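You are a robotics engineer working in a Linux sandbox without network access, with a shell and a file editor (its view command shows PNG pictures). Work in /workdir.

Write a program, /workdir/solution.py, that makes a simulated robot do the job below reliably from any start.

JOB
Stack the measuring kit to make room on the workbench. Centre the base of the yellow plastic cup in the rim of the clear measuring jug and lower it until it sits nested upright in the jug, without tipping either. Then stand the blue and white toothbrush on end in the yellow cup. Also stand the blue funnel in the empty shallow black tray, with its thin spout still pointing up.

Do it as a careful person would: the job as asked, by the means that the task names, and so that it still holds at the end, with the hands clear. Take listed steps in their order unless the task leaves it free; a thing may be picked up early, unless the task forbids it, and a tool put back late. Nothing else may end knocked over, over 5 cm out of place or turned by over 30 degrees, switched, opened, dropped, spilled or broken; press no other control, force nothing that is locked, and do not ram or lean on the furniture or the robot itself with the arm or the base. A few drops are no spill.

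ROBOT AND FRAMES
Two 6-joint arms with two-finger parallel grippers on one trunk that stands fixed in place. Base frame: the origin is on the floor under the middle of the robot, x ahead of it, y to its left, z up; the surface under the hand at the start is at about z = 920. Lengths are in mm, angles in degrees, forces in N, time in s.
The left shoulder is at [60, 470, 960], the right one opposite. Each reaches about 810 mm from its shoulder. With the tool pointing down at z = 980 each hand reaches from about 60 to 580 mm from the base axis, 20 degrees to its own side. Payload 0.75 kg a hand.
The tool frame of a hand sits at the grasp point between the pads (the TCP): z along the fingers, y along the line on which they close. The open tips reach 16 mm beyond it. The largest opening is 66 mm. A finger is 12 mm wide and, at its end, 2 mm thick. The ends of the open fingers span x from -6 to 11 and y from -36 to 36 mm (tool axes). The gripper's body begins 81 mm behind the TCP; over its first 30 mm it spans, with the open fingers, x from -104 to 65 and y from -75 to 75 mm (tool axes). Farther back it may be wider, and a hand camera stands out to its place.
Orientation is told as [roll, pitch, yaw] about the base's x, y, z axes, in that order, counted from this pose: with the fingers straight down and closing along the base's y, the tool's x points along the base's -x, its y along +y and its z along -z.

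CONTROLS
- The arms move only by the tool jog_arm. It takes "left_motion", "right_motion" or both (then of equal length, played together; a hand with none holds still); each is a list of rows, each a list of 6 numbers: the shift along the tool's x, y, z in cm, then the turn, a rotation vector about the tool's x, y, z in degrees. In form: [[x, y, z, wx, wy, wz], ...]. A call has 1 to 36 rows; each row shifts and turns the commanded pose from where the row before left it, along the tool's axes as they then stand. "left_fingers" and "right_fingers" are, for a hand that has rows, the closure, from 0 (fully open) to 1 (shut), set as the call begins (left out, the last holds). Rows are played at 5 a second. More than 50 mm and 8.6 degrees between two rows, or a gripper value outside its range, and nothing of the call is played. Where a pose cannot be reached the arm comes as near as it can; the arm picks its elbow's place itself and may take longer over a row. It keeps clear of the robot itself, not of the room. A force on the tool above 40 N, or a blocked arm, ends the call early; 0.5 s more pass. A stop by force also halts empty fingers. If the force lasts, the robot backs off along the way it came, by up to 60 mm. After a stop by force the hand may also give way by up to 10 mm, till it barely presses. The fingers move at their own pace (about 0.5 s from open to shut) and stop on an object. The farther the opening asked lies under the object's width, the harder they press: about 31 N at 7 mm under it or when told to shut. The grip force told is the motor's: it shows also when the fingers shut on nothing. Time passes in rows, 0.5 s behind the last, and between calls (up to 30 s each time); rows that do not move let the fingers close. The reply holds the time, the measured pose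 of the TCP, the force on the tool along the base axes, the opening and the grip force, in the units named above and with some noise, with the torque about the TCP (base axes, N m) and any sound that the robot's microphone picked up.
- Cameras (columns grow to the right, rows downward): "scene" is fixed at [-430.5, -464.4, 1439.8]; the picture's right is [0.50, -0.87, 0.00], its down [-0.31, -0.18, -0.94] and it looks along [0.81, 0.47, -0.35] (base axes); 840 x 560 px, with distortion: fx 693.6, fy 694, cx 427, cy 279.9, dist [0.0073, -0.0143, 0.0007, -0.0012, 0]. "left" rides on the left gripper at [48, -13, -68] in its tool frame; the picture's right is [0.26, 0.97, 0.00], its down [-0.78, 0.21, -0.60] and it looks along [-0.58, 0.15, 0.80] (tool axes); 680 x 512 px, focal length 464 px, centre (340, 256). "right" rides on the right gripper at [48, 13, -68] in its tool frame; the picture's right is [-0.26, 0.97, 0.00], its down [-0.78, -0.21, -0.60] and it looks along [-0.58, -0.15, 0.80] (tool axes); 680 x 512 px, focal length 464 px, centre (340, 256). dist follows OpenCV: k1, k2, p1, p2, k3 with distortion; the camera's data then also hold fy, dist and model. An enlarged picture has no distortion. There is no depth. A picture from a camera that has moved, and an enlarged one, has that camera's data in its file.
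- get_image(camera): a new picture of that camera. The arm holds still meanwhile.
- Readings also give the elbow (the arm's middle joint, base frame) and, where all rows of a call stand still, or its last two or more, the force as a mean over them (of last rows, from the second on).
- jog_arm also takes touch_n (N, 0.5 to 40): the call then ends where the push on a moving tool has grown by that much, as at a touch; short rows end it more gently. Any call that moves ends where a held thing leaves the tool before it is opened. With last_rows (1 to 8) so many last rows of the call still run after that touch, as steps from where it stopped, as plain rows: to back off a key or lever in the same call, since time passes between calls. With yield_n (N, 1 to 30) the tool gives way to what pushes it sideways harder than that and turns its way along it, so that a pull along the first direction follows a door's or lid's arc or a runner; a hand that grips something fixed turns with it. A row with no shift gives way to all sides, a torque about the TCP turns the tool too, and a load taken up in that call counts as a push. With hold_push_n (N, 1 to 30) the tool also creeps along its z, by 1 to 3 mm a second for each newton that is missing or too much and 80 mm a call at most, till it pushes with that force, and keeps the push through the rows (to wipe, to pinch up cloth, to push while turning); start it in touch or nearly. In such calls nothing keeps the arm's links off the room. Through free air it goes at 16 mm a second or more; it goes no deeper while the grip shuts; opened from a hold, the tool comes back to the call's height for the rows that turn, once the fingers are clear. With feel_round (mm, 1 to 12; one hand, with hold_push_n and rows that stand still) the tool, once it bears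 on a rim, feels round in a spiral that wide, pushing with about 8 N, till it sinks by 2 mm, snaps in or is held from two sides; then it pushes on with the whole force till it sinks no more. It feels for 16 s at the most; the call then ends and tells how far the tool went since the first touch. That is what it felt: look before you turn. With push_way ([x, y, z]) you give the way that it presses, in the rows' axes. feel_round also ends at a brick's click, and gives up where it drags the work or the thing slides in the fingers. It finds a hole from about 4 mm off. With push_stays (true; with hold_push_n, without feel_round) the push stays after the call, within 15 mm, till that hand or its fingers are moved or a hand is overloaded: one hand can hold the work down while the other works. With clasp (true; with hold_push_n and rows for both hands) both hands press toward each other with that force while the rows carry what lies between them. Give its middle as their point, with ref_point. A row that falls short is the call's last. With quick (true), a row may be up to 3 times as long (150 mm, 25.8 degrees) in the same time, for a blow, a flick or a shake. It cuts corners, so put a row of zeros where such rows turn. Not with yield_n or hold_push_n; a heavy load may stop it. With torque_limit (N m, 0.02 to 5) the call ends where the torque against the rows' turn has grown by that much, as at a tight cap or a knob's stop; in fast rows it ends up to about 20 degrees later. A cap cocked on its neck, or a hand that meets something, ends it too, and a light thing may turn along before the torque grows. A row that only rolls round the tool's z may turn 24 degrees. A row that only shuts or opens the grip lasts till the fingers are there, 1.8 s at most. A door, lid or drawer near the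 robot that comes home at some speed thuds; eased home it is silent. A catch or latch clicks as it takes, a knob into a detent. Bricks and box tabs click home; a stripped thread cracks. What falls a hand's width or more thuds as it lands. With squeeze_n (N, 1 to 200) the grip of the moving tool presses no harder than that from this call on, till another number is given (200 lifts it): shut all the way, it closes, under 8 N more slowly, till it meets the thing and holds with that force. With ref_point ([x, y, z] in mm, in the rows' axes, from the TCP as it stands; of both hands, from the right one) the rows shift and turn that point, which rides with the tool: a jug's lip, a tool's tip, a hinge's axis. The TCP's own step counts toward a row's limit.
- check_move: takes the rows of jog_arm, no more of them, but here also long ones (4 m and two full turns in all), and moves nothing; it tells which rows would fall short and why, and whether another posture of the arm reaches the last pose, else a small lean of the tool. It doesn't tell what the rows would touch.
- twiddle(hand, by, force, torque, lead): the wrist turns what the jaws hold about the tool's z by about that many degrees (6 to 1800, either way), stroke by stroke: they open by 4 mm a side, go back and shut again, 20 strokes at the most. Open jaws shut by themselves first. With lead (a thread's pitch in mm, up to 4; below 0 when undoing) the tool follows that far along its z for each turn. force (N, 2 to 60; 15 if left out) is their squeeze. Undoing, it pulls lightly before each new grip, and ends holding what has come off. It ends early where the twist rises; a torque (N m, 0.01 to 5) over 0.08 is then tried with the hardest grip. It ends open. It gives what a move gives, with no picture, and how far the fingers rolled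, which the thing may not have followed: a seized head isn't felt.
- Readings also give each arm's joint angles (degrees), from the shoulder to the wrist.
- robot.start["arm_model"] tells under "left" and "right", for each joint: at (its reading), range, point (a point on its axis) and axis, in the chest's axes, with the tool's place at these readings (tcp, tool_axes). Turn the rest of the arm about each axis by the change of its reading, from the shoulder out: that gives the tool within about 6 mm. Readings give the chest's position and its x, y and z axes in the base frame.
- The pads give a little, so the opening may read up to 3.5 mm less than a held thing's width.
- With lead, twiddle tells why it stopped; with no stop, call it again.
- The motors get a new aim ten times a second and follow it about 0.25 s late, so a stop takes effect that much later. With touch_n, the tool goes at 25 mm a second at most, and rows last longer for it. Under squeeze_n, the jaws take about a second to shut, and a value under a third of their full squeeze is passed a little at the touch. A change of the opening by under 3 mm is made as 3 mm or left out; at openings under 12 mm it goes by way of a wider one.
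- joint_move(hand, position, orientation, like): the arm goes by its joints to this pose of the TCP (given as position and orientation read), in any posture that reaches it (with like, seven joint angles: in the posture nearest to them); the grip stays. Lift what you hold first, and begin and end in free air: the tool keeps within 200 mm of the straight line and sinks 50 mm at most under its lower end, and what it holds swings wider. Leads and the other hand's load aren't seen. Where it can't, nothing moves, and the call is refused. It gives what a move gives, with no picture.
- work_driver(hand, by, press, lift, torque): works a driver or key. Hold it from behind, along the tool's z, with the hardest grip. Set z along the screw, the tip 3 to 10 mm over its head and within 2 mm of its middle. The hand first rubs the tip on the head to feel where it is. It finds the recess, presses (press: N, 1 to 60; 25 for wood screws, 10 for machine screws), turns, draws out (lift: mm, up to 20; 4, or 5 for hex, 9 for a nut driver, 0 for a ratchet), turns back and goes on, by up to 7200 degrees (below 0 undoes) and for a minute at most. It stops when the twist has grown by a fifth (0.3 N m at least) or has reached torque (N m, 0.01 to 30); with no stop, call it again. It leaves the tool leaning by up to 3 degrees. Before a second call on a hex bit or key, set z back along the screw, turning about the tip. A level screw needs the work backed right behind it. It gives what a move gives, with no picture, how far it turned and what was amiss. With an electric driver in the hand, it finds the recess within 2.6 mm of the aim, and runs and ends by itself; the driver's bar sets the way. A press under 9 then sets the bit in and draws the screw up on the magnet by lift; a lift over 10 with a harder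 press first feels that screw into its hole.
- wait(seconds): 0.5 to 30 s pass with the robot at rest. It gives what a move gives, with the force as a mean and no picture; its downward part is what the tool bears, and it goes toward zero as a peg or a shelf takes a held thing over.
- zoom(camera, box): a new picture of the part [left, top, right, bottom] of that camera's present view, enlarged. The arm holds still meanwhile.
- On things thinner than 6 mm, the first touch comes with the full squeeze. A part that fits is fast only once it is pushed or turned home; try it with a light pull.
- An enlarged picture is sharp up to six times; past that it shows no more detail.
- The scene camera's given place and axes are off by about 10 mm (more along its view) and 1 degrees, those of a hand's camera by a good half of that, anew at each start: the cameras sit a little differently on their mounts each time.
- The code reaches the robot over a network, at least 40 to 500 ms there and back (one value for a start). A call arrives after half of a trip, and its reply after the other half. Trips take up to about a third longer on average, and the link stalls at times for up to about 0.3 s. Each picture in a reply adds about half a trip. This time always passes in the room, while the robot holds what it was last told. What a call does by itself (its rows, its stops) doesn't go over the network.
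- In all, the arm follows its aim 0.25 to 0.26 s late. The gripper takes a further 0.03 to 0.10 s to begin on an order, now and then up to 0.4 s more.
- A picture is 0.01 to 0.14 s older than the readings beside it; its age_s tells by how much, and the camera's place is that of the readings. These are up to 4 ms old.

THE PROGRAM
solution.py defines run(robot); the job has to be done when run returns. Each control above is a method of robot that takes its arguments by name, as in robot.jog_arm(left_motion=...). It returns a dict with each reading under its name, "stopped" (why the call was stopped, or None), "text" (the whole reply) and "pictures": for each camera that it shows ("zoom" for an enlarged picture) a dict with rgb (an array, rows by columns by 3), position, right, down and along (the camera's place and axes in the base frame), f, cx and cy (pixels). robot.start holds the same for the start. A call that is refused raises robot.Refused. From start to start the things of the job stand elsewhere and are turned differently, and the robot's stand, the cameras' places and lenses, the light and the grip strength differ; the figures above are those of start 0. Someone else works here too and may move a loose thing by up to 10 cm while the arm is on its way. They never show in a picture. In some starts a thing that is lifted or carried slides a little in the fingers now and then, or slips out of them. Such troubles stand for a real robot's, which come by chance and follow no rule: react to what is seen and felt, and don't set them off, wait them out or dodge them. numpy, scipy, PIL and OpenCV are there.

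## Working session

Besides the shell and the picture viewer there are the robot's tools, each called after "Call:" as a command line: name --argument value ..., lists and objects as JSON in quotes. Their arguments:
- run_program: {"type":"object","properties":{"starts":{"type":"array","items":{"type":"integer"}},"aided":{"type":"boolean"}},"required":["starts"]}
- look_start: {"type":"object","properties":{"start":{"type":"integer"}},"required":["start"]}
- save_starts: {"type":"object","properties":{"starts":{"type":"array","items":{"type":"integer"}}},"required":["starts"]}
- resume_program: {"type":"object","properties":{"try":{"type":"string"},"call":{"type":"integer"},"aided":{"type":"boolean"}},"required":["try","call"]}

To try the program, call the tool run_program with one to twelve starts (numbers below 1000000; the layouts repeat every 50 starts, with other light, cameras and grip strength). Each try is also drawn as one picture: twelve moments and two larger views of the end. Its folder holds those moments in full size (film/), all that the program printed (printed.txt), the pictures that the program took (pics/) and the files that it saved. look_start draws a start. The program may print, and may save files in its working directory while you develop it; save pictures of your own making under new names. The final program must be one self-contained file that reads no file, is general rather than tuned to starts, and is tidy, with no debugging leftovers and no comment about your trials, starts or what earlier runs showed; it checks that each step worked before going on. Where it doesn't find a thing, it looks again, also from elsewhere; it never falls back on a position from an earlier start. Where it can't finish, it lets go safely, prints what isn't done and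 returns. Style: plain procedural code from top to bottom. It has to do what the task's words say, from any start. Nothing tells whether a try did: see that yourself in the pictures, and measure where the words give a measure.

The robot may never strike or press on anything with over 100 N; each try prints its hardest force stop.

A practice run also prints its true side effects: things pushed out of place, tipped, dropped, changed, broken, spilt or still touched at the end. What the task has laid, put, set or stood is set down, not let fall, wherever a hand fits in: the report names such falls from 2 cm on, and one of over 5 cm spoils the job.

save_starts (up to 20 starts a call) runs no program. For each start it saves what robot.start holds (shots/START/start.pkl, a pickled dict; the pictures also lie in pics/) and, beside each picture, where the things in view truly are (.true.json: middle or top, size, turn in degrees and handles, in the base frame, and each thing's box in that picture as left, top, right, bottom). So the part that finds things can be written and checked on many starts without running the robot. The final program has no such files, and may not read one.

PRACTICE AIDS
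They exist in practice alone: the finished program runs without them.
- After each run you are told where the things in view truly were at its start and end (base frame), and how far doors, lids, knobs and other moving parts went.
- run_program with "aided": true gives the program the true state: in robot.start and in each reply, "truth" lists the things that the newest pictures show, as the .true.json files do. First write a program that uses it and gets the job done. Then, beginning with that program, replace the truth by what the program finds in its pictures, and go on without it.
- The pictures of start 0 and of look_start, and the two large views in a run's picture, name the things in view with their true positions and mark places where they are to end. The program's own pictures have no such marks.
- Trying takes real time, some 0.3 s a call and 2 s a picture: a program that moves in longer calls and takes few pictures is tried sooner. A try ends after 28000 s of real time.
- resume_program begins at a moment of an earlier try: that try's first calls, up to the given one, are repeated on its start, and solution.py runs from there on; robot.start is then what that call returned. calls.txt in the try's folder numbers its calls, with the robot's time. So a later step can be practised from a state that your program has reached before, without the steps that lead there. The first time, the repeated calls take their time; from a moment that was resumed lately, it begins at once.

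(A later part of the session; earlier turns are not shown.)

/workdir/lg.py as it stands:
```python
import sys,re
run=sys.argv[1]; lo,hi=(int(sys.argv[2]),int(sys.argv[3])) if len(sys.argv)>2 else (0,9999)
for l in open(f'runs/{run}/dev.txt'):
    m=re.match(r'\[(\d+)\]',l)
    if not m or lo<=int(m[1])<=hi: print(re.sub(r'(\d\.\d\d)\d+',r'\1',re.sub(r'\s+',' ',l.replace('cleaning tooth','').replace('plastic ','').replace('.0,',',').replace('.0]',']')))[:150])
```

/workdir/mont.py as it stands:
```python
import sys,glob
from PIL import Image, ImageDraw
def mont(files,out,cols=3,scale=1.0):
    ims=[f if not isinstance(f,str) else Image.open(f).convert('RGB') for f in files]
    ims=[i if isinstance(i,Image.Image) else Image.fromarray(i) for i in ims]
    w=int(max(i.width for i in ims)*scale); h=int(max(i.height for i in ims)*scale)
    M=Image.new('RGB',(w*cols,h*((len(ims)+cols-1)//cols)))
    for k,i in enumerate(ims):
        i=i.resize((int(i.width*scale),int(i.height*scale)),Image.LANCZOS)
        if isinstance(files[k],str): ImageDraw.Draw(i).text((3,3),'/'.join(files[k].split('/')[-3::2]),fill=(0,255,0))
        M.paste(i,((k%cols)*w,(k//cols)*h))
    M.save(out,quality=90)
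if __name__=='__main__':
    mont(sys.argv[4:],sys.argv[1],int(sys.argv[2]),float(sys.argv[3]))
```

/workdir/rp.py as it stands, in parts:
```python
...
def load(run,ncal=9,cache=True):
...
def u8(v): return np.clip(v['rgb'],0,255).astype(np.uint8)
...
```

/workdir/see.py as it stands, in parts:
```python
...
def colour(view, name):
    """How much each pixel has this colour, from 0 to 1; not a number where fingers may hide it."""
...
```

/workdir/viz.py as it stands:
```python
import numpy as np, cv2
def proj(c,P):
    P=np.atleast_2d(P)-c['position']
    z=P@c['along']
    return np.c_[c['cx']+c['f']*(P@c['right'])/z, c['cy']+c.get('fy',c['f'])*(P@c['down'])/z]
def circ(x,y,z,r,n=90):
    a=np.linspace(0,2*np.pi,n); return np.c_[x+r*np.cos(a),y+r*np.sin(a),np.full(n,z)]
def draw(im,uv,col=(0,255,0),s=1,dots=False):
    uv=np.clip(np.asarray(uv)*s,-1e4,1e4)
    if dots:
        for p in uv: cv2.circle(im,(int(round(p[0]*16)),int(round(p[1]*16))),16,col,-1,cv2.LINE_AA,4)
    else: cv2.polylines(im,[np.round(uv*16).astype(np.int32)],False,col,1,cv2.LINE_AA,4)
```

Call:
run_program --starts '[50,51,53,55,56,57,58,59,60,62,64,69]' --aided true

```text
start 50: the program ran to its end; ended at 507 s after 234 calls; force stops 0; side effects: none; picture: runs/013_start50/film.png
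truly, at the start (base frame, mm): plastic cup middle [450.0, -270.0, 970.0], turned -90.0 degrees; cleaning toothbrush middle [332.0, -357.0, 928.0], turned 171.0 degrees; beaker top [450.0, -270.0, 924.0], turned -90.0 degrees; funnel middle [376.0, 361.0, 982.0], turned 55.0 degrees; draining tray top [404.0, 136.0, 922.0], turned 88.0 degrees; hex key middle [350.0, -490.0, 922.0], turned -10.0 degrees; usb stick middle [490.0, -510.0, 924.0], turned -30.0 degrees; wet cube middle [570.0, -480.0, 939.0], turned -70.0 degrees; wet pawn middle [570.0, -400.0, 949.0], turned -90.0 degrees; smudged paper towel middle [374.0, -736.0, 922.0], its own corners [[278.0, -563.0, 923.0], [208.0, -832.0, 896.0], [470.0, -909.0, 923.0], [547.0, -640.0, 923.0]], 100% lying open; drip tray middle [630.0, -440.0, 929.0], turned -90.0 degrees; silicone mat middle [418.0, -797.0, 921.0], its own corners [[270.0, -557.0, 921.0], [254.0, -1026.0, 921.0], [566.0, -1037.0, 921.0], [582.0, -568.0, 921.0]], 100% lying open; draining tray middle [404.0, 136.0, 929.0], turned 88.0 degrees; curing box door middle [624.0, 203.0, 1113.0], turned to 0.0 degrees (shut 0.0, open 110.0); wet tower middle [670.0, -480.0, 960.0], turned -30.0 degrees; measuring jug middle [402.0, -74.0, 992.0], turned 126.0 degrees
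truly, at the end (base frame, mm): plastic cup middle [405.0, -83.0, 974.0], turned -91.0 degrees; jug top [411.0, -86.0, 924.0], turned 126.0 degrees; cleaning toothbrush middle [419.0, -63.0, 1012.0], turned 53.0 degrees; beaker top [405.0, -83.0, 928.0], turned -91.0 degrees; funnel middle [409.0, 141.0, 986.0], turned 45.0 degrees; draining tray top [404.0, 136.0, 922.0], turned 88.0 degrees; hex key middle [350.0, -490.0, 922.0], turned -10.0 degrees; usb stick middle [490.0, -510.0, 924.0], turned -30.0 degrees; wet cube middle [570.0, -480.0, 939.0], turned -70.0 degrees; wet pawn middle [570.0, -400.0, 949.0], turned -90.0 degrees; smudged paper towel middle [374.0, -736.0, 922.0], its own corners [[278.0, -563.0, 923.0], [208.0, -832.0, 896.0], [470.0, -909.0, 923.0], [547.0, -640.0, 923.0]], 100% lying open; curing box door middle [624.0, 203.0, 1113.0], turned to 0.0 degrees (shut 0.0, open 110.0); draining tray middle [404.0, 136.0, 929.0], turned 88.0 degrees; drip tray middle [630.0, -440.0, 929.0], turned -90.0 degrees; washer start key middle [619.0, -275.0, 966.0], slid to -0.0 (shut 0.0, open 2.0); measuring jug middle [402.0, -74.0, 992.0], turned 126.0 degrees
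truly, parts that move: curing box door turns from 0 (shut) to 110 (open) degrees: 0 at the start, 0 to 0 on the way, 0 at the end; washer start key slides from 0 (shut) to 2 (open) mm: -0 at the start, -0 to -0 on the way, -0 at the end; washer timer dial turns from 0 (shut) to 180 (open) degrees: 0 at the start, 0 to 0 on the way, 0 at the end; curing box timer dial turns from 0 (shut) to 180 (open) degrees: 0 at the start, 0 to 0 on the way, 0 at the end; curing box start key slides from 0 (shut) to 2 (open) mm: -0 at the start, -0 to -0 on the way, -0 at the end; bench scale tare button slides from 0 (shut) to 2 (open) mm: -0 at the start, -0 to -0 on the way, -0 at the end

start 51: the program ran to its end; ended at 369 s after 201 calls; force stops 0; side effects: none; picture: runs/013_start51/film.png
truly, at the start (base frame, mm): plastic cup middle [406.0, -346.0, 970.0], turned -2.0 degrees; jug top [439.0, -89.0, 924.0], turned -87.0 degrees; cleaning toothbrush middle [309.0, -407.0, 928.0], turned -97.0 degrees; beaker top [406.0, -346.0, 924.0], turned -2.0 degrees; funnel middle [424.0, 325.0, 982.0], turned -25.0 degrees; draining tray top [427.0, 121.0, 922.0], turned -103.0 degrees; hex key middle [350.0, -540.0, 922.0], turned -10.0 degrees; usb stick middle [490.0, -560.0, 924.0], turned -30.0 degrees; wet pawn middle [570.0, -450.0, 949.0], turned -90.0 degrees; wet cube middle [570.0, -530.0, 939.0], turned -70.0 degrees; washer start key middle [619.0, -325.0, 966.0], slid to -0.0 (shut 0.0, open 2.0); smudged paper towel middle [374.0, -786.0, 922.0], its own corners [[278.0, -613.0, 923.0], [208.0, -882.0, 896.0], [470.0, -959.0, 923.0], [547.0, -690.0, 923.0]], 100% lying open; drip tray middle [630.0, -490.0, 929.0], turned -90.0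 degrees; washer timer dial middle [608.0, -255.0, 966.0], turned to 0.0 degrees (shut 0.0, open 180.0); wet tower middle [670.0, -530.0, 960.0], turned -30.0 degrees; measuring jug middle [440.0, -104.0, 992.0], turned -87.0 degrees
truly, at the end (base frame, mm): plastic cup middle [433.0, -89.0, 974.0], turned 10.0 degrees; jug top [439.0, -89.0, 924.0], turned -87.0 degrees; cleaning toothbrush middle [453.0, -75.0, 1022.0], turned 42.0 degrees; beaker top [433.0, -89.0, 928.0], turned 10.0 degrees; funnel middle [431.0, 113.0, 986.0], turned -64.0 degrees; hex key middle [350.0, -540.0, 922.0], turned -10.0 degrees; usb stick middle [490.0, -560.0, 924.0], turned -30.0 degrees; wet pawn middle [570.0, -450.0, 949.0], turned -90.0 degrees; wet cube middle [570.0, -530.0, 939.0], turned -70.0 degrees; washer start key middle [619.0, -325.0, 966.0], slid to -0.0 (shut 0.0, open 2.0); drip tray middle [630.0, -490.0, 929.0], turned -90.0 degrees; washer timer dial middle [608.0, -255.0, 966.0], turned to 0.0 degrees (shut 0.0, open 180.0); measuring jug middle [440.0, -104.0, 992.0], turned -87.0 degrees
truly, parts that move: washer start key slides from 0 (shut) to 2 (open) mm: -0 at the start, -0 to -0 on the way, -0 at the end; washer timer dial turns from 0 (shut) to 180 (open) degrees: 0 at the start, 0 to 0 on the way, 0 at the end; curing box door turns from 0 (shut) to 110 (open) degrees: 0 at the start, 0 to 0 on the way, 0 at the end; curing box start key slides from 0 (shut) to 2 (open) mm: -0 at the start, -0 to -0 on the way, -0 at the end; curing box timer dial turns from 0 (shut) to 180 (open) degrees: 0 at the start, 0 to 0 on the way, 0 at the end; bench scale tare button slides from 0 (shut) to 2 (open) mm: -0 at the start, -0 to -0 on the way, -0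 at the end

start 53: the program ran to its end; ended at 455 s after 225 calls; force stops 0; side effects: none; picture: runs/013_start53/film.png
truly, at the start (base frame, mm): plastic cup middle [437.0, -271.0, 970.0], turned -119.0 degrees; cleaning toothbrush middle [313.0, -267.0, 928.0], turned -120.0 degrees; beaker top [437.0, -271.0, 924.0], turned -119.0 degrees; funnel middle [378.0, 418.0, 982.0], turned -114.0 degrees; draining tray top [335.0, 221.0, 922.0], turned 88.0 degrees; hex key middle [350.0, -440.0, 922.0], turned -10.0 degrees; usb stick middle [490.0, -460.0, 924.0], turned -30.0 degrees; smudged paper towel middle [374.0, -686.0, 922.0], its own corners [[278.0, -513.0, 923.0], [208.0, -782.0, 896.0], [470.0, -859.0, 923.0], [547.0, -590.0, 923.0]], 100% lying open; draining tray middle [335.0, 221.0, 929.0], turned 88.0 degrees; wet cube middle [570.0, -430.0, 939.0], turned -70.0 degrees; wet pawn middle [570.0, -350.0, 949.0], turned -90.0 degrees; silicone mat middle [418.0, -747.0, 921.0], its own corners [[270.0, -507.0, 921.0], [254.0, -976.0, 921.0], [566.0, -987.0, 921.0], [582.0, -518.0, 921.0]], 100% lying open; curing box door middle [624.0, 253.0, 1113.0], turned to 0.0 degrees (shut 0.0, open 110.0); stained paper towel middle [402.0, -790.0, 923.0], its own corners [[275.0, -643.0, 923.0], [260.0, -923.0, 923.0], [529.0, -937.0, 923.0], [544.0, -657.0, 923.0]], 100% lying open; drip tray middle [630.0, -390.0, 929.0], turned -90.0 degrees; tongs middle [560.0, 229.0, 935.0], turned -90.0 degrees
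truly, at the end (base frame, mm): plastic cup middle [349.0, -52.0, 974.0], turned -111.0 degrees; cleaning toothbrush middle [368.0, -36.0, 1022.0], turned 42.0 degrees; beaker top [349.0, -52.0, 928.0], turned -111.0 degrees; funnel middle [341.0, 370.0, 991.0], turned -126.0 degrees; draining tray top [335.0, 221.0, 922.0], turned 88.0 degrees; hex key middle [350.0, -440.0, 922.0], turned -10.0 degrees; usb stick middle [490.0, -460.0, 924.0], turned -30.0 degrees; draining tray middle [335.0, 221.0, 929.0], turned 88.0 degrees; smudged paper towel middle [374.0, -686.0, 922.0], its own corners [[278.0, -513.0, 923.0], [208.0, -782.0, 896.0], [470.0, -859.0, 923.0], [547.0, -590.0, 923.0]], 100% lying open; wet cube middle [570.0, -430.0, 939.0], turned -70.0 degrees; curing box door middle [624.0, 253.0, 1113.0], turned to 0.0 degrees (shut 0.0, open 110.0); wet pawn middle [570.0, -350.0, 949.0], turned -90.0 degrees; silicone mat middle [418.0, -747.0, 921.0], its own corners [[270.0, -507.0, 921.0], [254.0, -976.0, 921.0], [566.0, -987.0, 921.0], [582.0, -518.0, 921.0]], 100% lying open; tongs middle [560.0, 229.0, 935.0], turned -90.0 degrees
truly, parts that move: curing box door turns from 0 (shut) to 110 (open) degrees: 0 at the start, 0 to 0 on the way, 0 at the end; washer timer dial turns from 0 (shut) to 180 (open) degrees: 0 at the start, 0 to 0 on the way, 0 at the end; washer start key slides from 0 (shut) to 2 (open) mm: -0 at the start, -0 to -0 on the way, -0 at the end; curing box timer dial turns from 0 (shut) to 180 (open) degrees: 0 at the start, 0 to 0 on the way, 0 at the end; curing box start key slides from 0 (shut) to 2 (open) mm: -0 at the start, -0 to -0 on the way, -0 at the end; bench scale tare button slides from 0 (shut) to 2 (open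) mm: -0 at the start, -0 to -0 on the way, -0 at the end
NOT done: the funnel stood in the tray

start 55: the program ran to its end; ended at 633 s after 291 calls; force stops 0; side effects: none; picture: runs/013_start55/film.png
truly, at the start (base frame, mm): plastic cup middle [530.0, -247.0, 970.0], turned 13.0 degrees; jug top [398.0, -65.0, 924.0], turned -16.0 degrees; cleaning toothbrush middle [353.0, -371.0, 928.0], turned 134.0 degrees; beaker top [530.0, -247.0, 924.0], turned 13.0 degrees; funnel middle [475.0, 308.0, 982.0], turned 178.0 degrees; draining tray top [450.0, 120.0, 922.0], turned -90.0 degrees; hex key middle [400.0, -540.0, 922.0], turned -10.0 degrees; usb stick middle [540.0, -560.0, 924.0], turned -30.0 degrees; wet pawn middle [620.0, -450.0, 949.0], turned -90.0 degrees; wet cube middle [620.0, -530.0, 939.0], turned -70.0 degrees; smudged paper towel middle [424.0, -786.0, 922.0], its own corners [[328.0, -613.0, 923.0], [258.0, -882.0, 896.0], [520.0, -959.0, 923.0], [597.0, -690.0, 923.0]], 100% lying open; washer start key middle [669.0, -325.0, 966.0], slid to -0.0 (shut 0.0, open 2.0); draining tray middle [450.0, 120.0, 929.0], turned -90.0 degrees; drip tray middle [680.0, -490.0, 929.0], turned -90.0 degrees
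truly, at the end (base frame, mm): plastic cup middle [389.0, -61.0, 974.0], turned 21.0 degrees; jug top [398.0, -65.0, 924.0], turned -16.0 degrees; cleaning toothbrush middle [397.0, -38.0, 1022.0], turned 71.0 degrees; beaker top [389.0, -61.0, 928.0], turned 21.0 degrees; funnel middle [477.0, 315.0, 982.0], turned -179.0 degrees; draining tray top [450.0, 120.0, 922.0], turned -90.0 degrees; hex key middle [400.0, -540.0, 922.0], turned -10.0 degrees; usb stick middle [540.0, -560.0, 924.0], turned -30.0 degrees; wet pawn middle [620.0, -450.0, 949.0], turned -90.0 degrees; wet cube middle [620.0, -530.0, 939.0], turned -70.0 degrees
truly, parts that move: washer start key slides from 0 (shut) to 2 (open) mm: -0 at the start, -0 to -0 on the way, -0 at the end; washer timer dial turns from 0 (shut) to 180 (open) degrees: 0 at the start, 0 to 0 on the way, 0 at the end; curing box door turns from 0 (shut) to 110 (open) degrees: 0 at the start, 0 to 0 on the way, 0 at the end; curing box timer dial turns from 0 (shut) to 180 (open) degrees: 0 at the start, 0 to 0 on the way, 0 at the end; curing box start key slides from 0 (shut) to 2 (open) mm: -0 at the start, -0 to -0 on the way, -0 at the end; bench scale tare button slides from 0 (shut) to 2 (open) mm: -0 at the start, -0 to -0 on the way, -0 at the end
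NOT done: the funnel stood in the tray

start 56: the program ran to its end; ended at 383 s after 184 calls; force stops 0; side effects: none; picture: runs/013_start56/film.png
truly, at the start (base frame, mm): plastic cup middle [359.0, -297.0, 970.0], turned 60.0 degrees; jug top [350.0, -80.0, 924.0], turned 14.0 degrees; cleaning toothbrush middle [412.0, -394.0, 928.0], turned -172.0 degrees; beaker top [359.0, -297.0, 924.0], turned 60.0 degrees; funnel middle [441.0, 362.0, 982.0], turned 77.0 degrees; draining tray top [371.0, 138.0, 922.0], turned -138.0 degrees; hex key middle [350.0, -490.0, 922.0], turned -10.0 degrees; usb stick middle [490.0, -510.0, 924.0], turned -30.0 degrees; wet cube middle [570.0, -480.0, 939.0], turned -70.0 degrees; wet pawn middle [570.0, -400.0, 949.0], turned -90.0 degrees; smudged paper towel middle [374.0, -736.0, 922.0], its own corners [[278.0, -563.0, 923.0], [208.0, -832.0, 896.0], [470.0, -909.0, 923.0], [547.0, -640.0, 923.0]], 100% lying open; drip tray middle [630.0, -440.0, 929.0], turned -90.0 degrees; draining tray middle [371.0, 138.0, 929.0], turned -138.0 degrees; silicone mat middle [418.0, -797.0, 921.0], its own corners [[270.0, -557.0, 921.0], [254.0, -1026.0, 921.0], [566.0, -1037.0, 921.0], [582.0, -568.0, 921.0]], 100% lying open; curing box door middle [624.0, 203.0, 1113.0], turned to 0.0 degrees (shut 0.0, open 110.0); wet tower middle [670.0, -480.0, 960.0], turned -30.0 degrees
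truly, at the end (base frame, mm): plastic cup middle [348.0, -82.0, 974.0], turned 66.0 degrees; jug top [350.0, -80.0, 924.0], turned 15.0 degrees; cleaning toothbrush middle [358.0, -59.0, 1022.0], turned 68.0 degrees; beaker top [348.0, -82.0, 928.0], turned 66.0 degrees; funnel middle [378.0, 136.0, 986.0], turned -2.0 degrees; draining tray top [371.0, 138.0, 922.0], turned -138.0 degrees; hex key middle [350.0, -490.0, 922.0], turned -10.0 degrees; usb stick middle [490.0, -510.0, 924.0], turned -30.0 degrees; wet cube middle [570.0, -480.0, 939.0], turned -70.0 degrees; wet pawn middle [570.0, -400.0, 949.0], turned -90.0 degrees; smudged paper towel middle [374.0, -736.0, 922.0], its own corners [[278.0, -563.0, 923.0], [208.0, -832.0, 896.0], [470.0, -909.0, 923.0], [547.0, -640.0, 923.0]], 100% lying open; curing box door middle [624.0, 203.0, 1113.0], turned to 0.0 degrees (shut 0.0, open 110.0); draining tray middle [371.0, 138.0, 929.0], turned -138.0 degrees; measuring jug middle [364.0, -76.0, 992.0], turned 15.0 degrees; drip tray middle [630.0, -440.0, 929.0], turned -90.0 degrees; washer start key middle [619.0, -275.0, 966.0], slid to -0.0 (shut 0.0, open 2.0)
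truly, parts that move: curing box door turns from 0 (shut) to 110 (open) degrees: 0 at the start, 0 to 0 on the way, 0 at the end; washer start key slides from 0 (shut) to 2 (open) mm: -0 at the start, -0 to -0 on the way, -0 at the end; washer timer dial turns from 0 (shut) to 180 (open) degrees: 0 at the start, 0 to 0 on the way, 0 at the end; curing box timer dial turns from 0 (shut) to 180 (open) degrees: 0 at the start, 0 to 0 on the way, 0 at the end; curing box start key slides from 0 (shut) to 2 (open) mm: -0 at the start, -0 to -0 on the way, -0 at the end; bench scale tare button slides from 0 (shut) to 2 (open) mm: -0 at the start, -0 to -0 on the way, -0 at the end

start 57: the program ran to its end; ended at 387 s after 201 calls; force stops 0; side effects: none; picture: runs/013_start57/film.png
truly, at the start (base frame, mm): plastic cup middle [510.0, -212.0, 970.0], turned -29.0 degrees; jug top [356.0, -109.0, 924.0], turned 88.0 degrees; cleaning toothbrush middle [385.0, -423.0, 928.0], turned -159.0 degrees; beaker top [510.0, -212.0, 924.0], turned -29.0 degrees; funnel middle [505.0, 453.0, 982.0], turned -107.0 degrees; draining tray top [401.0, 110.0, 922.0], turned 76.0 degrees; hex key middle [350.0, -490.0, 922.0], turned -10.0 degrees; usb stick middle [490.0, -510.0, 924.0], turned -30.0 degrees; wet cube middle [570.0, -480.0, 939.0], turned -70.0 degrees; wet pawn middle [570.0, -400.0, 949.0], turned -90.0 degrees; smudged paper towel middle [374.0, -736.0, 922.0], its own corners [[278.0, -563.0, 923.0], [208.0, -832.0, 896.0], [470.0, -909.0, 923.0], [547.0, -640.0, 923.0]], 100% lying open; drip tray middle [630.0, -440.0, 929.0], turned -90.0 degrees; measuring jug middle [357.0, -94.0, 992.0], turned 88.0 degrees; washer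 start key middle [619.0, -275.0, 966.0], slid to -0.0 (shut 0.0, open 2.0); silicone mat middle [418.0, -797.0, 921.0], its own corners [[270.0, -557.0, 921.0], [254.0, -1026.0, 921.0], [566.0, -1037.0, 921.0], [582.0, -568.0, 921.0]], 100% lying open; curing box door middle [624.0, 203.0, 1113.0], turned to 0.0 degrees (shut 0.0, open 110.0)
truly, at the end (base frame, mm): plastic cup middle [350.0, -106.0, 974.0], turned -58.0 degrees; jug top [356.0, -109.0, 924.0], turned 88.0 degrees; cleaning toothbrush middle [369.0, -91.0, 1022.0], turned 38.0 degrees; beaker top [350.0, -106.0, 928.0], turned -58.0 degrees; funnel middle [397.0, 105.0, 986.0], turned -145.0 degrees; hex key middle [350.0, -490.0, 922.0], turned -10.0 degrees; usb stick middle [490.0, -510.0, 924.0], turned -30.0 degrees; wet pawn middle [570.0, -400.0, 949.0], turned -90.0 degrees; wet cube middle [570.0, -480.0, 939.0], turned -70.0 degrees; measuring jug middle [357.0, -94.0, 992.0], turned 88.0 degrees; smudged paper towel middle [374.0, -736.0, 922.0], its own corners [[278.0, -563.0, 923.0], [208.0, -832.0, 896.0], [470.0, -909.0, 923.0], [547.0, -640.0, 923.0]], 100% lying open; curing box door middle [624.0, 203.0, 1113.0], turned to 0.0 degrees (shut 0.0, open 110.0); washer start key middle [619.0, -275.0, 966.0], slid to -0.0 (shut 0.0, open 2.0); drip tray middle [630.0, -440.0, 929.0], turned -90.0 degrees
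truly, parts that move: washer start key slides from 0 (shut) to 2 (open) mm: -0 at the start, -0 to -0 on the way, -0 at the end; curing box door turns from 0 (shut) to 110 (open) degrees: 0 at the start, 0 to 0 on the way, 0 at the end; washer timer dial turns from 0 (shut) to 180 (open) degrees: 0 at the start, 0 to 0 on the way, 0 at the end; curing box timer dial turns from 0 (shut) to 180 (open) degrees: 0 at the start, 0 to 0 on the way, 0 at the end; curing box start key slides from 0 (shut) to 2 (open) mm: -0 at the start, -0 to -0 on the way, -0 at the end; bench scale tare button slides from 0 (shut) to 2 (open) mm: -0 at the start, -0 to -0 on the way, -0 at the end

start 58: the program ran to its end; ended at 381 s after 185 calls; force stops 0; side effects: none; picture: runs/013_start58/film.png
truly, at the start (base frame, mm): plastic cup middle [492.0, -274.0, 970.0], turned -72.0 degrees; jug top [361.0, -30.0, 924.0], turned 156.0 degrees; cleaning toothbrush middle [342.0, -338.0, 928.0], turned 114.0 degrees; beaker top [492.0, -274.0, 924.0], turned -72.0 degrees; funnel middle [421.0, 475.0, 982.0], turned 172.0 degrees; draining tray top [362.0, 217.0, 922.0], turned -30.0 degrees; hex key middle [350.0, -490.0, 922.0], turned -10.0 degrees; usb stick middle [490.0, -510.0, 924.0], turned -30.0 degrees; wet cube middle [570.0, -480.0, 939.0], turned -70.0 degrees; draining tray middle [362.0, 217.0, 929.0], turned -30.0 degrees; wet pawn middle [570.0, -400.0, 949.0], turned -90.0 degrees; smudged paper towel middle [374.0, -736.0, 922.0], its own corners [[278.0, -563.0, 923.0], [208.0, -832.0, 896.0], [470.0, -909.0, 923.0], [547.0, -640.0, 923.0]], 100% lying open; drip tray middle [630.0, -440.0, 929.0], turned -90.0 degrees; silicone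 mat middle [418.0, -797.0, 921.0], its own corners [[270.0, -557.0, 921.0], [254.0, -1026.0, 921.0], [566.0, -1037.0, 921.0], [582.0, -568.0, 921.0]], 100% lying open; curing box door middle [624.0, 203.0, 1113.0], turned to 0.0 degrees (shut 0.0, open 110.0); wet tower middle [670.0, -480.0, 960.0], turned -30.0 degrees
truly, at the end (base frame, mm): plastic cup middle [356.0, -31.0, 974.0], turned -61.0 degrees; jug top [360.0, -30.0, 924.0], turned 156.0 degrees; cleaning toothbrush middle [365.0, -8.0, 1021.0], turned 79.0 degrees; beaker top [356.0, -31.0, 928.0], turned -61.0 degrees; funnel middle [361.0, 221.0, 986.0], turned 110.0 degrees; draining tray top [362.0, 217.0, 922.0], turned -30.0 degrees; hex key middle [350.0, -490.0, 922.0], turned -10.0 degrees; usb stick middle [490.0, -510.0, 924.0], turned -30.0 degrees; draining tray middle [362.0, 217.0, 929.0], turned -30.0 degrees; wet pawn middle [570.0, -400.0, 949.0], turned -90.0 degrees; wet cube middle [570.0, -480.0, 939.0], turned -70.0 degrees; smudged paper towel middle [374.0, -736.0, 922.0], its own corners [[278.0, -563.0, 923.0], [208.0, -832.0, 896.0], [470.0, -909.0, 923.0], [547.0, -640.0, 923.0]], 100% lying open; curing box door middle [624.0, 203.0, 1113.0], turned to 0.0 degrees (shut 0.0, open 110.0); washer start key middle [619.0, -275.0, 966.0], slid to -0.0 (shut 0.0, open 2.0); drip tray middle [630.0, -440.0, 929.0], turned -90.0 degrees
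truly, parts that move: curing box door turns from 0 (shut) to 110 (open) degrees: 0 at the start, 0 to 0 on the way, 0 at the end; washer start key slides from 0 (shut) to 2 (open) mm: -0 at the start, -0 to -0 on the way, -0 at the end; washer timer dial turns from 0 (shut) to 180 (open) degrees: 0 at the start, 0 to 0 on the way, 0 at the end; curing box timer dial turns from 0 (shut) to 180 (open) degrees: 0 at the start, 0 to 0 on the way, 0 at the end; curing box start key slides from 0 (shut) to 2 (open) mm: -0 at the start, -0 to -0 on the way, -0 at the end; bench scale tare button slides from 0 (shut) to 2 (open) mm: -0 at the start, -0 to -0 on the way, -0 at the end

start 59: the program ran to its end; ended at 358 s after 185 calls; force stops 0; side effects: beaker tipped; picture: runs/013_start59/film.png
truly, at the start (base frame, mm): plastic cup middle [448.0, -340.0, 970.0], turned 172.0 degrees; jug top [409.0, -45.0, 924.0], turned 128.0 degrees; cleaning toothbrush middle [307.0, -276.0, 928.0], turned -40.0 degrees; funnel middle [416.0, 542.0, 982.0], turned 94.0 degrees; draining tray top [410.0, 181.0, 922.0], turned 99.0 degrees; hex key middle [350.0, -440.0, 922.0], turned -10.0 degrees; usb stick middle [490.0, -460.0, 924.0], turned -30.0 degrees; smudged paper towel middle [374.0, -686.0, 922.0], its own corners [[278.0, -513.0, 923.0], [208.0, -782.0, 896.0], [470.0, -859.0, 923.0], [547.0, -590.0, 923.0]], 100% lying open; wet cube middle [570.0, -430.0, 939.0], turned -70.0 degrees; wet pawn middle [570.0, -350.0, 949.0], turned -90.0 degrees; silicone mat middle [418.0, -747.0, 921.0], its own corners [[270.0, -507.0, 921.0], [254.0, -976.0, 921.0], [566.0, -987.0, 921.0], [582.0, -518.0, 921.0]], 100% lying open; draining tray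 middle [410.0, 181.0, 929.0], turned 99.0 degrees; curing box door middle [624.0, 253.0, 1113.0], turned to 0.0 degrees (shut 0.0, open 110.0); stained paper towel middle [402.0, -790.0, 923.0], its own corners [[275.0, -643.0, 923.0], [260.0, -923.0, 923.0], [529.0, -937.0, 923.0], [544.0, -657.0, 923.0]], 100% lying open; drip tray middle [630.0, -390.0, 929.0], turned -90.0 degrees; tongs middle [560.0, 229.0, 935.0], turned -90.0 degrees
truly, at the end (base frame, mm): plastic cup middle [446.0, -137.0, 952.0], turned -42.0 degrees; jug top [409.0, -45.0, 924.0], turned 128.0 degrees; cleaning toothbrush middle [307.0, -276.0, 928.0], turned -40.0 degrees; beaker top [413.0, -170.0, 949.0], turned -42.0 degrees; funnel middle [415.0, 176.0, 986.0], turned 57.0 degrees; hex key middle [350.0, -440.0, 922.0], turned -10.0 degrees; usb stick middle [490.0, -460.0, 924.0], turned -30.0 degrees; smudged paper towel middle [374.0, -686.0, 922.0], its own corners [[278.0, -513.0, 923.0], [208.0, -782.0, 896.0], [470.0, -859.0, 923.0], [547.0, -590.0, 923.0]], 100% lying open; wet cube middle [570.0, -430.0, 939.0], turned -70.0 degrees; curing box door middle [624.0, 253.0, 1113.0], turned to 0.0 degrees (shut 0.0, open 110.0); wet pawn middle [570.0, -350.0, 949.0], turned -90.0 degrees; draining tray middle [410.0, 181.0, 929.0], turned 99.0 degrees; silicone mat middle [418.0, -747.0, 921.0], its own corners [[270.0, -507.0, 921.0], [254.0, -976.0, 921.0], [566.0, -987.0, 921.0], [582.0, -518.0, 921.0]], 100% lying open; tongs middle [560.0, 229.0, 935.0], turned -90.0 degrees; curing box timer dial middle [608.0, 245.0, 966.0], turned to 0.0 degrees (shut 0.0, open 180.0); drip tray middle [630.0, -390.0, 929.0], turned -90.0 degrees
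truly, parts that move: curing box door turns from 0 (shut) to 110 (open) degrees: 0 at the start, 0 to 0 on the way, 0 at the end; curing box timer dial turns from 0 (shut) to 180 (open) degrees: 0 at the start, 0 to 0 on the way, 0 at the end; washer start key slides from 0 (shut) to 2 (open) mm: -0 at the start, -0 to -0 on the way, -0 at the end; washer timer dial turns from 0 (shut) to 180 (open) degrees: 0 at the start, 0 to 0 on the way, 0 at the end; curing box start key slides from 0 (shut) to 2 (open) mm: -0 at the start, -0 to -0 on the way, -0 at the end; bench scale tare button slides from 0 (shut) to 2 (open) mm: -0 at the start, -0 to -0 on the way, -0 at the end
NOT done: the cup nested in the jug
NOT done: the toothbrush stood in the cup

start 60: the program ran to its end; ended at 314 s after 152 calls; force stops 0; side effects: beaker tipped; picture: runs/013_start60/film.png
truly, at the start (base frame, mm): plastic cup middle [450.0, -270.0, 970.0], turned -90.0 degrees; cleaning toothbrush middle [383.0, -394.0, 928.0], turned -139.0 degrees; beaker top [450.0, -270.0, 924.0], turned -90.0 degrees; funnel middle [480.0, 487.0, 982.0], turned 142.0 degrees; draining tray top [367.0, 113.0, 922.0], turned 79.0 degrees; hex key middle [350.0, -490.0, 922.0], turned -10.0 degrees; usb stick middle [490.0, -510.0, 924.0], turned -30.0 degrees; wet cube middle [570.0, -480.0, 939.0], turned -70.0 degrees; wet pawn middle [570.0, -400.0, 949.0], turned -90.0 degrees; smudged paper towel middle [374.0, -736.0, 922.0], its own corners [[278.0, -563.0, 923.0], [208.0, -832.0, 896.0], [470.0, -909.0, 923.0], [547.0, -640.0, 923.0]], 100% lying open; measuring jug middle [389.0, -124.0, 992.0], turned -90.0 degrees; drip tray middle [630.0, -440.0, 929.0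], turned -90.0 degrees; silicone mat middle [418.0, -797.0, 921.0], its own corners [[270.0, -557.0, 921.0], [254.0, -1026.0, 921.0], [566.0, -1037.0, 921.0], [582.0, -568.0, 921.0]], 100% lying open; curing box door middle [624.0, 203.0, 1113.0], turned to 0.0 degrees (shut 0.0, open 110.0); wet tower middle [670.0, -480.0, 960.0], turned -30.0 degrees; draining tray middle [367.0, 113.0, 929.0], turned 79.0 degrees
truly, at the end (base frame, mm): plastic cup middle [538.0, -256.0, 953.0], turned -85.0 degrees; jug top [389.0, -109.0, 924.0], turned -90.0 degrees; cleaning toothbrush middle [383.0, -394.0, 928.0], turned -139.0 degrees; beaker top [493.0, -260.0, 949.0], turned -85.0 degrees; funnel middle [365.0, 119.0, 986.0], turned 121.0 degrees; hex key middle [350.0, -490.0, 922.0], turned -10.0 degrees; usb stick middle [490.0, -510.0, 924.0], turned -30.0 degrees; wet cube middle [570.0, -480.0, 939.0], turned -70.0 degrees; wet pawn middle [570.0, -400.0, 949.0], turned -90.0 degrees; measuring jug middle [389.0, -124.0, 992.0], turned -90.0 degrees; smudged paper towel middle [374.0, -736.0, 922.0], its own corners [[278.0, -563.0, 923.0], [208.0, -832.0, 896.0], [470.0, -909.0, 923.0], [547.0, -640.0, 923.0]], 100% lying open; curing box door middle [624.0, 203.0, 1113.0], turned to 0.0 degrees (shut 0.0, open 110.0); washer start key middle [619.0, -275.0, 966.0], slid to -0.0 (shut 0.0, open 2.0)
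truly, parts that move: curing box door turns from 0 (shut) to 110 (open) degrees: 0 at the start, 0 to 0 on the way, 0 at the end; washer start key slides from 0 (shut) to 2 (open) mm: -0 at the start, -0 to -0 on the way, -0 at the end; washer timer dial turns from 0 (shut) to 180 (open) degrees: 0 at the start, 0 to 0 on the way, 0 at the end; curing box timer dial turns from 0 (shut) to 180 (open) degrees: 0 at the start, 0 to 0 on the way, 0 at the end; curing box start key slides from 0 (shut) to 2 (open) mm: -0 at the start, -0 to -0 on the way, -0 at the end; bench scale tare button slides from 0 (shut) to 2 (open) mm: -0 at the start, -0 to -0 on the way, -0 at the end
NOT done: the cup nested in the jug
NOT done: the toothbrush stood in the cup

start 62: the program ran to its end; ended at 427 s after 202 calls; force stops 0; side effects: none; picture: runs/013_start62/film.png
truly, at the start (base frame, mm): plastic cup middle [341.0, -299.0, 970.0], turned -144.0 degrees; jug top [399.0, -94.0, 924.0], turned 57.0 degrees; cleaning toothbrush middle [402.0, -393.0, 928.0], turned 173.0 degrees; beaker top [341.0, -299.0, 924.0], turned -144.0 degrees; funnel middle [382.0, 388.0, 982.0], turned -146.0 degrees; draining tray top [419.0, 156.0, 922.0], turned 70.0 degrees; hex key middle [350.0, -490.0, 922.0], turned -10.0 degrees; usb stick middle [490.0, -510.0, 924.0], turned -30.0 degrees; wet cube middle [570.0, -480.0, 939.0], turned -70.0 degrees; wet pawn middle [570.0, -400.0, 949.0], turned -90.0 degrees; smudged paper towel middle [374.0, -736.0, 922.0], its own corners [[278.0, -563.0, 923.0], [208.0, -832.0, 896.0], [470.0, -909.0, 923.0], [547.0, -640.0, 923.0]], 100% lying open; drip tray middle [630.0, -440.0, 929.0], turned -90.0 degrees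; draining tray middle [419.0, 156.0, 929.0], turned 70.0 degrees; silicone mat middle [418.0, -797.0, 921.0], its own corners [[270.0, -557.0, 921.0], [254.0, -1026.0, 921.0], [566.0, -1037.0, 921.0], [582.0, -568.0, 921.0]], 100% lying open; washer start key middle [619.0, -275.0, 966.0], slid to -0.0 (shut 0.0, open 2.0); curing box door middle [624.0, 203.0, 1113.0], turned to 0.0 degrees (shut 0.0, open 110.0)
truly, at the end (base frame, mm): plastic cup middle [392.0, -93.0, 974.0], turned -147.0 degrees; jug top [399.0, -94.0, 924.0], turned 57.0 degrees; cleaning toothbrush middle [404.0, -71.0, 1022.0], turned 37.0 degrees; beaker top [392.0, -93.0, 928.0], turned -147.0 degrees; funnel middle [407.0, 191.0, 996.0], turned 152.0 degrees; draining tray top [419.0, 156.0, 922.0], turned 70.0 degrees; hex key middle [350.0, -490.0, 922.0], turned -10.0 degrees; usb stick middle [490.0, -510.0, 924.0], turned -30.0 degrees; wet cube middle [570.0, -480.0, 939.0], turned -70.0 degrees; wet pawn middle [570.0, -400.0, 949.0], turned -90.0 degrees; curing box door middle [624.0, 203.0, 1113.0], turned to 0.0 degrees (shut 0.0, open 110.0); smudged paper towel middle [374.0, -736.0, 922.0], its own corners [[278.0, -563.0, 923.0], [208.0, -832.0, 896.0], [470.0, -909.0, 923.0], [547.0, -640.0, 923.0]], 100% lying open; draining tray middle [419.0, 156.0, 929.0], turned 70.0 degrees; measuring jug middle [407.0, -82.0, 992.0], turned 57.0 degrees; drip tray middle [630.0, -440.0, 929.0], turned -90.0 degrees; washer start key middle [619.0, -275.0, 966.0], slid to -0.0 (shut 0.0, open 2.0)
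truly, parts that move: washer start key slides from 0 (shut) to 2 (open) mm: -0 at the start, -0 to -0 on the way, -0 at the end; curing box door turns from 0 (shut) to 110 (open) degrees: 0 at the start, 0 to 0 on the way, 0 at the end; washer timer dial turns from 0 (shut) to 180 (open) degrees: 0 at the start, 0 to 0 on the way, 0 at the end; curing box timer dial turns from 0 (shut) to 180 (open) degrees: 0 at the start, 0 to 0 on the way, 0 at the end; curing box start key slides from 0 (shut) to 2 (open) mm: -0 at the start, -0 to -0 on the way, -0 at the end
NOT done: the funnel stood in the tray

start 64: the program ran to its end; ended at 374 s after 189 calls; force stops 0; side effects: none; picture: runs/013_start64/film.png
truly, at the start (base frame, mm): plastic cup middle [484.0, -288.0, 970.0], turned -115.0 degrees; jug top [407.0, -71.0, 924.0], turned -118.0 degrees; cleaning toothbrush middle [328.0, -365.0, 928.0], turned -163.0 degrees; beaker top [484.0, -288.0, 924.0], turned -115.0 degrees; funnel middle [513.0, 431.0, 982.0], turned 24.0 degrees; draining tray top [369.0, 161.0, 922.0], turned -58.0 degrees; hex key middle [350.0, -490.0, 922.0], turned -10.0 degrees; usb stick middle [490.0, -510.0, 924.0], turned -30.0 degrees; wet cube middle [570.0, -480.0, 939.0], turned -70.0 degrees; wet pawn middle [570.0, -400.0, 949.0], turned -90.0 degrees; smudged paper towel middle [374.0, -736.0, 922.0], its own corners [[278.0, -563.0, 923.0], [208.0, -832.0, 896.0], [470.0, -909.0, 923.0], [547.0, -640.0, 923.0]], 100% lying open; draining tray middle [369.0, 161.0, 929.0], turned -58.0 degrees; drip tray middle [630.0, -440.0, 929.0], turned -90.0 degrees; washer start key middle [619.0, -275.0, 966.0], slid to -0.0 (shut 0.0, open 2.0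); silicone mat middle [418.0, -797.0, 921.0], its own corners [[270.0, -557.0, 921.0], [254.0, -1026.0, 921.0], [566.0, -1037.0, 921.0], [582.0, -568.0, 921.0]], 100% lying open; curing box door middle [624.0, 203.0, 1113.0], turned to 0.0 degrees (shut 0.0, open 110.0)
truly, at the end (base frame, mm): plastic cup middle [402.0, -54.0, 974.0], turned -99.0 degrees; cleaning toothbrush middle [423.0, -42.0, 1022.0], turned 39.0 degrees; beaker top [402.0, -54.0, 928.0], turned -99.0 degrees; funnel middle [513.0, 431.0, 982.0], turned 24.0 degrees; draining tray top [369.0, 161.0, 922.0], turned -58.0 degrees; hex key middle [350.0, -490.0, 922.0], turned -10.0 degrees; usb stick middle [490.0, -510.0, 924.0], turned -30.0 degrees; wet cube middle [570.0, -480.0, 939.0], turned -70.0 degrees; wet pawn middle [570.0, -400.0, 949.0], turned -90.0 degrees; draining tray middle [369.0, 161.0, 929.0], turned -58.0 degrees; curing box door middle [624.0, 203.0, 1113.0], turned to 0.0 degrees (shut 0.0, open 110.0); smudged paper towel middle [374.0, -736.0, 922.0], its own corners [[278.0, -563.0, 923.0], [208.0, -832.0, 896.0], [470.0, -909.0, 923.0], [547.0, -640.0, 923.0]], 100% lying open; washer start key middle [619.0, -275.0, 966.0], slid to -0.0 (shut 0.0, open 2.0); drip tray middle [630.0, -440.0, 929.0], turned -90.0 degrees
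truly, parts that move: washer start key slides from 0 (shut) to 2 (open) mm: -0 at the start, -0 to -0 on the way, -0 at the end; curing box door turns from 0 (shut) to 110 (open) degrees: 0 at the start, 0 to 0 on the way, 0 at the end; washer timer dial turns from 0 (shut) to 180 (open) degrees: 0 at the start, 0 to 0 on the way, 0 at the end; curing box timer dial turns from 0 (shut) to 180 (open) degrees: 0 at the start, 0 to 0 on the way, 0 at the end; curing box start key slides from 0 (shut) to 2 (open) mm: -0 at the start, -0 to -0 on the way, -0 at the end
NOT done: the funnel stood in the tray

start 69: the program ran to its end; ended at 355 s after 168 calls; force stops 0; side effects: none; picture: runs/013_start69/film.png
truly, at the start (base frame, mm): plastic cup middle [487.0, -283.0, 970.0], turned -16.0 degrees; jug top [387.0, -44.0, 924.0], turned 166.0 degrees; cleaning toothbrush middle [396.0, -389.0, 928.0], turned 171.0 degrees; beaker top [487.0, -283.0, 924.0], turned -16.0 degrees; funnel middle [545.0, 448.0, 982.0], turned -150.0 degrees; draining tray top [401.0, 230.0, 922.0], turned 41.0 degrees; hex key middle [400.0, -490.0, 922.0], turned -10.0 degrees; usb stick middle [540.0, -510.0, 924.0], turned -30.0 degrees; draining tray middle [401.0, 230.0, 929.0], turned 41.0 degrees; smudged paper towel middle [424.0, -736.0, 922.0], its own corners [[328.0, -563.0, 923.0], [258.0, -832.0, 896.0], [520.0, -909.0, 923.0], [597.0, -640.0, 923.0]], 100% lying open; wet cube middle [620.0, -480.0, 939.0], turned -70.0 degrees; wet pawn middle [620.0, -400.0, 949.0], turned -90.0 degrees; silicone mat middle [468.0, -797.0, 921.0], its own corners [[320.0, -557.0, 921.0], [304.0, -1026.0, 921.0], [616.0, -1037.0, 921.0], [632.0, -568.0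, 921.0]], 100% lying open; drip tray middle [680.0, -440.0, 929.0], turned -90.0 degrees
truly, at the end (base frame, mm): plastic cup middle [385.0, -46.0, 974.0], turned 16.0 degrees; jug top [390.0, -42.0, 924.0], turned 167.0 degrees; cleaning toothbrush middle [394.0, -23.0, 1022.0], turned 71.0 degrees; beaker top [385.0, -46.0, 928.0], turned 16.0 degrees; funnel middle [395.0, 226.0, 986.0], turned -172.0 degrees; hex key middle [400.0, -490.0, 922.0], turned -10.0 degrees; draining tray middle [401.0, 230.0, 929.0], turned 41.0 degrees; usb stick middle [540.0, -510.0, 924.0], turned -30.0 degrees; wet pawn middle [620.0, -400.0, 949.0], turned -90.0 degrees; wet cube middle [620.0, -480.0, 939.0], turned -70.0 degrees; smudged paper towel middle [424.0, -736.0, 922.0], its own corners [[328.0, -563.0, 923.0], [258.0, -832.0, 896.0], [520.0, -909.0, 923.0], [597.0, -640.0, 923.0]], 100% lying open
truly, parts that move: washer timer dial turns from 0 (shut) to 180 (open) degrees: 0 at the start, 0 to 0 on the way, 0 at the end; washer start key slides from 0 (shut) to 2 (open) mm: -0 at the start, -0 to -0 on the way, -0 at the end; curing box door turns from 0 (shut) to 110 (open) degrees: 0 at the start, 0 to 0 on the way, 0 at the end; curing box timer dial turns from 0 (shut) to 180 (open) degrees: 0 at the start, 0 to 0 on the way, 0 at the end; curing box start key slides from 0 (shut) to 2 (open) mm: -0 at the start, -0 to -0 on the way, -0 at the end; bench scale tare button slides from 0 (shut) to 2 (open) mm: -0 at the start, -0 to -0 on the way, -0 at the end
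```

```bash
cd /workdir && grep -H "SABOTAGE" -A1 runs/013_start*/dev.txt | grep -v '^--' | sed 's/runs.013_//; s/.dev.txt//' | cut -c1-110; for s in 55 64; do echo == $s; python lg.py 013_start$s | sed -n '/stands 0.[3-9]/,$p' | cut -c1-130 | head -36; done
```

```text
start50:[84] SABOTAGE brush [ 283.1 -327.  1195.2]
start50-[85]       T cleaning toothbrush [359.0, -280.0, 927.0] tilt 96 yaw 147.0
start50:[170] SABOTAGE funnel [ 382.1  244.4 1067.9]
start50-[171]       T funnel [374.0, 296.0, 982.0] tilt 0 yaw 45.0
start51:[107] SABOTAGE brush [ 297.3 -454.2  976.5]
start51-[108]       T cleaning toothbrush [308.0, -407.0, 928.0] tilt 0 yaw -98.0
start51:[164] SABOTAGE funnel [ 422.7  137.  1065.1]
start51-[165]       T funnel [428.0, 133.0, 986.0] tilt 0 yaw -59.0
start53:[98] SABOTAGE brush [ 360.  -348.7 1208.8]
start53-[99]       T cleaning toothbrush [356.0, -315.0, 928.0] tilt 0 yaw -67.0
start53:[160] SABOTAGE funnel [ 368.9  342.9 1070. ]
start53-[161]       T funnel [341.0, 370.0, 991.0] tilt 8 yaw -126.0
start55:[79] SABOTAGE brush [ 316.9 -339.4 1157.8]
start55-[80]       T cleaning toothbrush [350.0, -369.0, 928.0] tilt 0 yaw 131.0
start55:[140] SABOTAGE funnel [ 485.2  307.5 1063. ]
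start55-[141]       T funnel [477.0, 309.0, 982.0] tilt 0 yaw 178.0
start56:[86] SABOTAGE brush [ 362.4 -401.9 1188.8]
start56-[87]       T cleaning toothbrush [409.0, -392.0, 928.0] tilt 11 yaw -170.0
start56:[141] SABOTAGE funnel [ 438.9  356.3 1063.2]
start56-[142]       T funnel [430.0, 361.0, 982.0] tilt 0 yaw 64.0
start57:[79] SABOTAGE brush [ 335.1 -443.1  967.4]
start57-[80]       T cleaning toothbrush [384.0, -424.0, 928.0] tilt 0 yaw -160.0
start57:[135] SABOTAGE funnel [ 474.1  345.7 1069.4]
start57-[136]       T funnel [456.0, 352.0, 982.0] tilt 0 yaw -116.0
start58:[59] SABOTAGE cup [ 326.8  -29.8 1100.6]
start58-[60]       T plastic cup [356.0, -31.0, 974.0] tilt 0 yaw -61.0
start58:[149] SABOTAGE funnel [ 417.7  385.9 1068.9]
start58-[150]       T funnel [402.0, 393.0, 982.0] tilt 0 yaw 153.0
start59:[65] SABOTAGE cup [ 467.4 -238.3 1153.3]
start59-[66]       T plastic cup [446.0, -137.0, 952.0] tilt 85 yaw -42.0
start59:[129] SABOTAGE funnel [ 413.3  459.1 1071.7]
start59-[130]       T funnel [416.0, 467.0, 982.0] tilt 0 yaw 87.0
start60:[54] SABOTAGE cup [ 419.  -256.3 1186. ]
start60-[55]       T plastic cup [538.0, -256.0, 953.0] tilt 85 yaw -85.0
start60:[115] SABOTAGE funnel [ 437.1  300.  1073.1]
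start60-[116]       T funnel [429.0, 303.0, 982.0] tilt 0 yaw 128.0
start62:[102] SABOTAGE brush [ 335.2 -383.4 1195.3]
start62-[103]       T cleaning toothbrush [380.0, -391.0, 928.0] tilt 11 yaw 172.0
start62:[160] SABOTAGE funnel [ 413.9  214.1 1064.3]
start62-[161]       T funnel [407.0, 191.0, 996.0] tilt 10 yaw 152.0
start64:[53] SABOTAGE cup [ 378.9 -116.7 1168. ]
start64-[54]       T plastic cup [402.0, -54.0, 974.0] tilt 0 yaw -99.0
start69:[51] SABOTAGE cup [ 344.7  -58.9 1164.2]
start69-[52]       T plastic cup [385.0, -46.0, 974.0] tilt 0 yaw 16.0
start69:[126] SABOTAGE funnel [ 538.9  418.1 1072.3]
start69-[127]       T funnel [524.0, 418.0, 982.0] tilt 0 yaw -150.0
== 55
[118] stands 0.86 
[120] in tray [185.5 -34.7 1.4] 1.78 
[124] post tray [0.9 1.8 0. ] 
[128] close funnel 85 0.77 [-0.2 1.5 2.1] 
[133] close funnel 82 0.73 [ 1.4 0.3 -1.3] 
[137] T funnel [475, 309, 983] tilt 0 yaw 178.0 
[138] T funnel [476, 309, 1004] tilt 0 yaw 178.0 
[139] in hand 1 98 0.75 [ 27.7 0.5 119.4] [-11.7 -0.1 -56.1] was [ 28.2 -0.1 118.3] [-13. -0.1 -55.8] gap 15.0 
[140] T funnel [477, 309, 1019] tilt 0 yaw 178.0 
[140] SABOTAGE funnel [ 485.2 307.5 1063. ] 
[141] T funnel [477, 309, 982] tilt 0 yaw 178.0 
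[146] in tray [185.8 -36.9 1.8] 1.61 
[150] post tray None 
[152] post tray [1.4 0.2 0. ] 
[156] close funnel 91 0.8 [0.4 1.9 1.4] 
[159] close funnel 81 0.72 [ 1.2 0.2 -0.5] 
[161] T funnel [477, 310, 983] tilt 0 yaw 178.0 
[162] T funnel [478, 310, 1002] tilt 0 yaw 178.0 
[163] in hand 1 96 0.74 [ 26.8 0.7 119.8] [-11.4 -0.2 -56.2] was [ 27.1 -0.9 119.5] [-12.8 -0. -55.8] gap 14.9 
[164] T funnel [478, 310, 1027] tilt 0 yaw 178.0 
[165] T funnel [446, 126, 1024] tilt 2 yaw 134.0 
[166] T funnel [446, 126, 1023] tilt 2 yaw 134.0 
[166] watch tray None 
[166] the tray is not where it was 
[167] T funnel [446, 126, 1024] tilt 2 yaw 134.0 
[167] in hand 1 100 0.66 [ 27. 1.7 119.2] [-11.2 -0.5 -56.2] was [ 26.8 0.7 119.8] [-11.4 -0.2 -56.2] gap 14.9 
[167] putting the funnel back 
[168] T funnel [457, 112, 1134] tilt 16 yaw 133.0 
[169] T funnel [476, 310, 1141] tilt 2 yaw 178.0 
[170] T funnel [476, 311, 1015] tilt 1 yaw 179.0 
[171] T funnel [477, 312, 985] tilt 0 yaw 178.0 
[172] T funnel [478, 312, 982] tilt 0 yaw 179.0 
[175] in tray [189.3 -37.3 1.8] 1.40 
[179] post tray [1.8 0.5 0. ] 
[183] close funnel 90 0.8 [0.4 1.1 1.3] 
[186] close funnel 79 0.71 [ 1.2 0.3 -0.7] 
== 64
[108] stands 0.80 
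[110] in tray None 1.01 
[112] looking round for the tray 
[131] looking round for the tray 
[150] looking round for the tray 
[169] looking round for the tray 
[189] done: the cup nested in the jug 
[189] done: the toothbrush stood in the cup 
[189] NOT done: the funnel stood in the tray 
```

```bash
cd /workdir && python - <<'EOF'
from rp import *
ims=[]
for run,calls in (('013_start64',(110,112,131,150)),('013_start55',(124,150,152,166))):
    arms,V=load(run)
    for v in V['right']+V['left']:
        if v['call'] in calls:
            g=np.nan_to_num(colour(v,'grey'),nan=.3)
            ims+=[u8(v),np.dstack([g*255]*3).astype(np.uint8)]
mont(ims,'v/a.jpg',4,.7)
EOF
```

```text
(no output)
```

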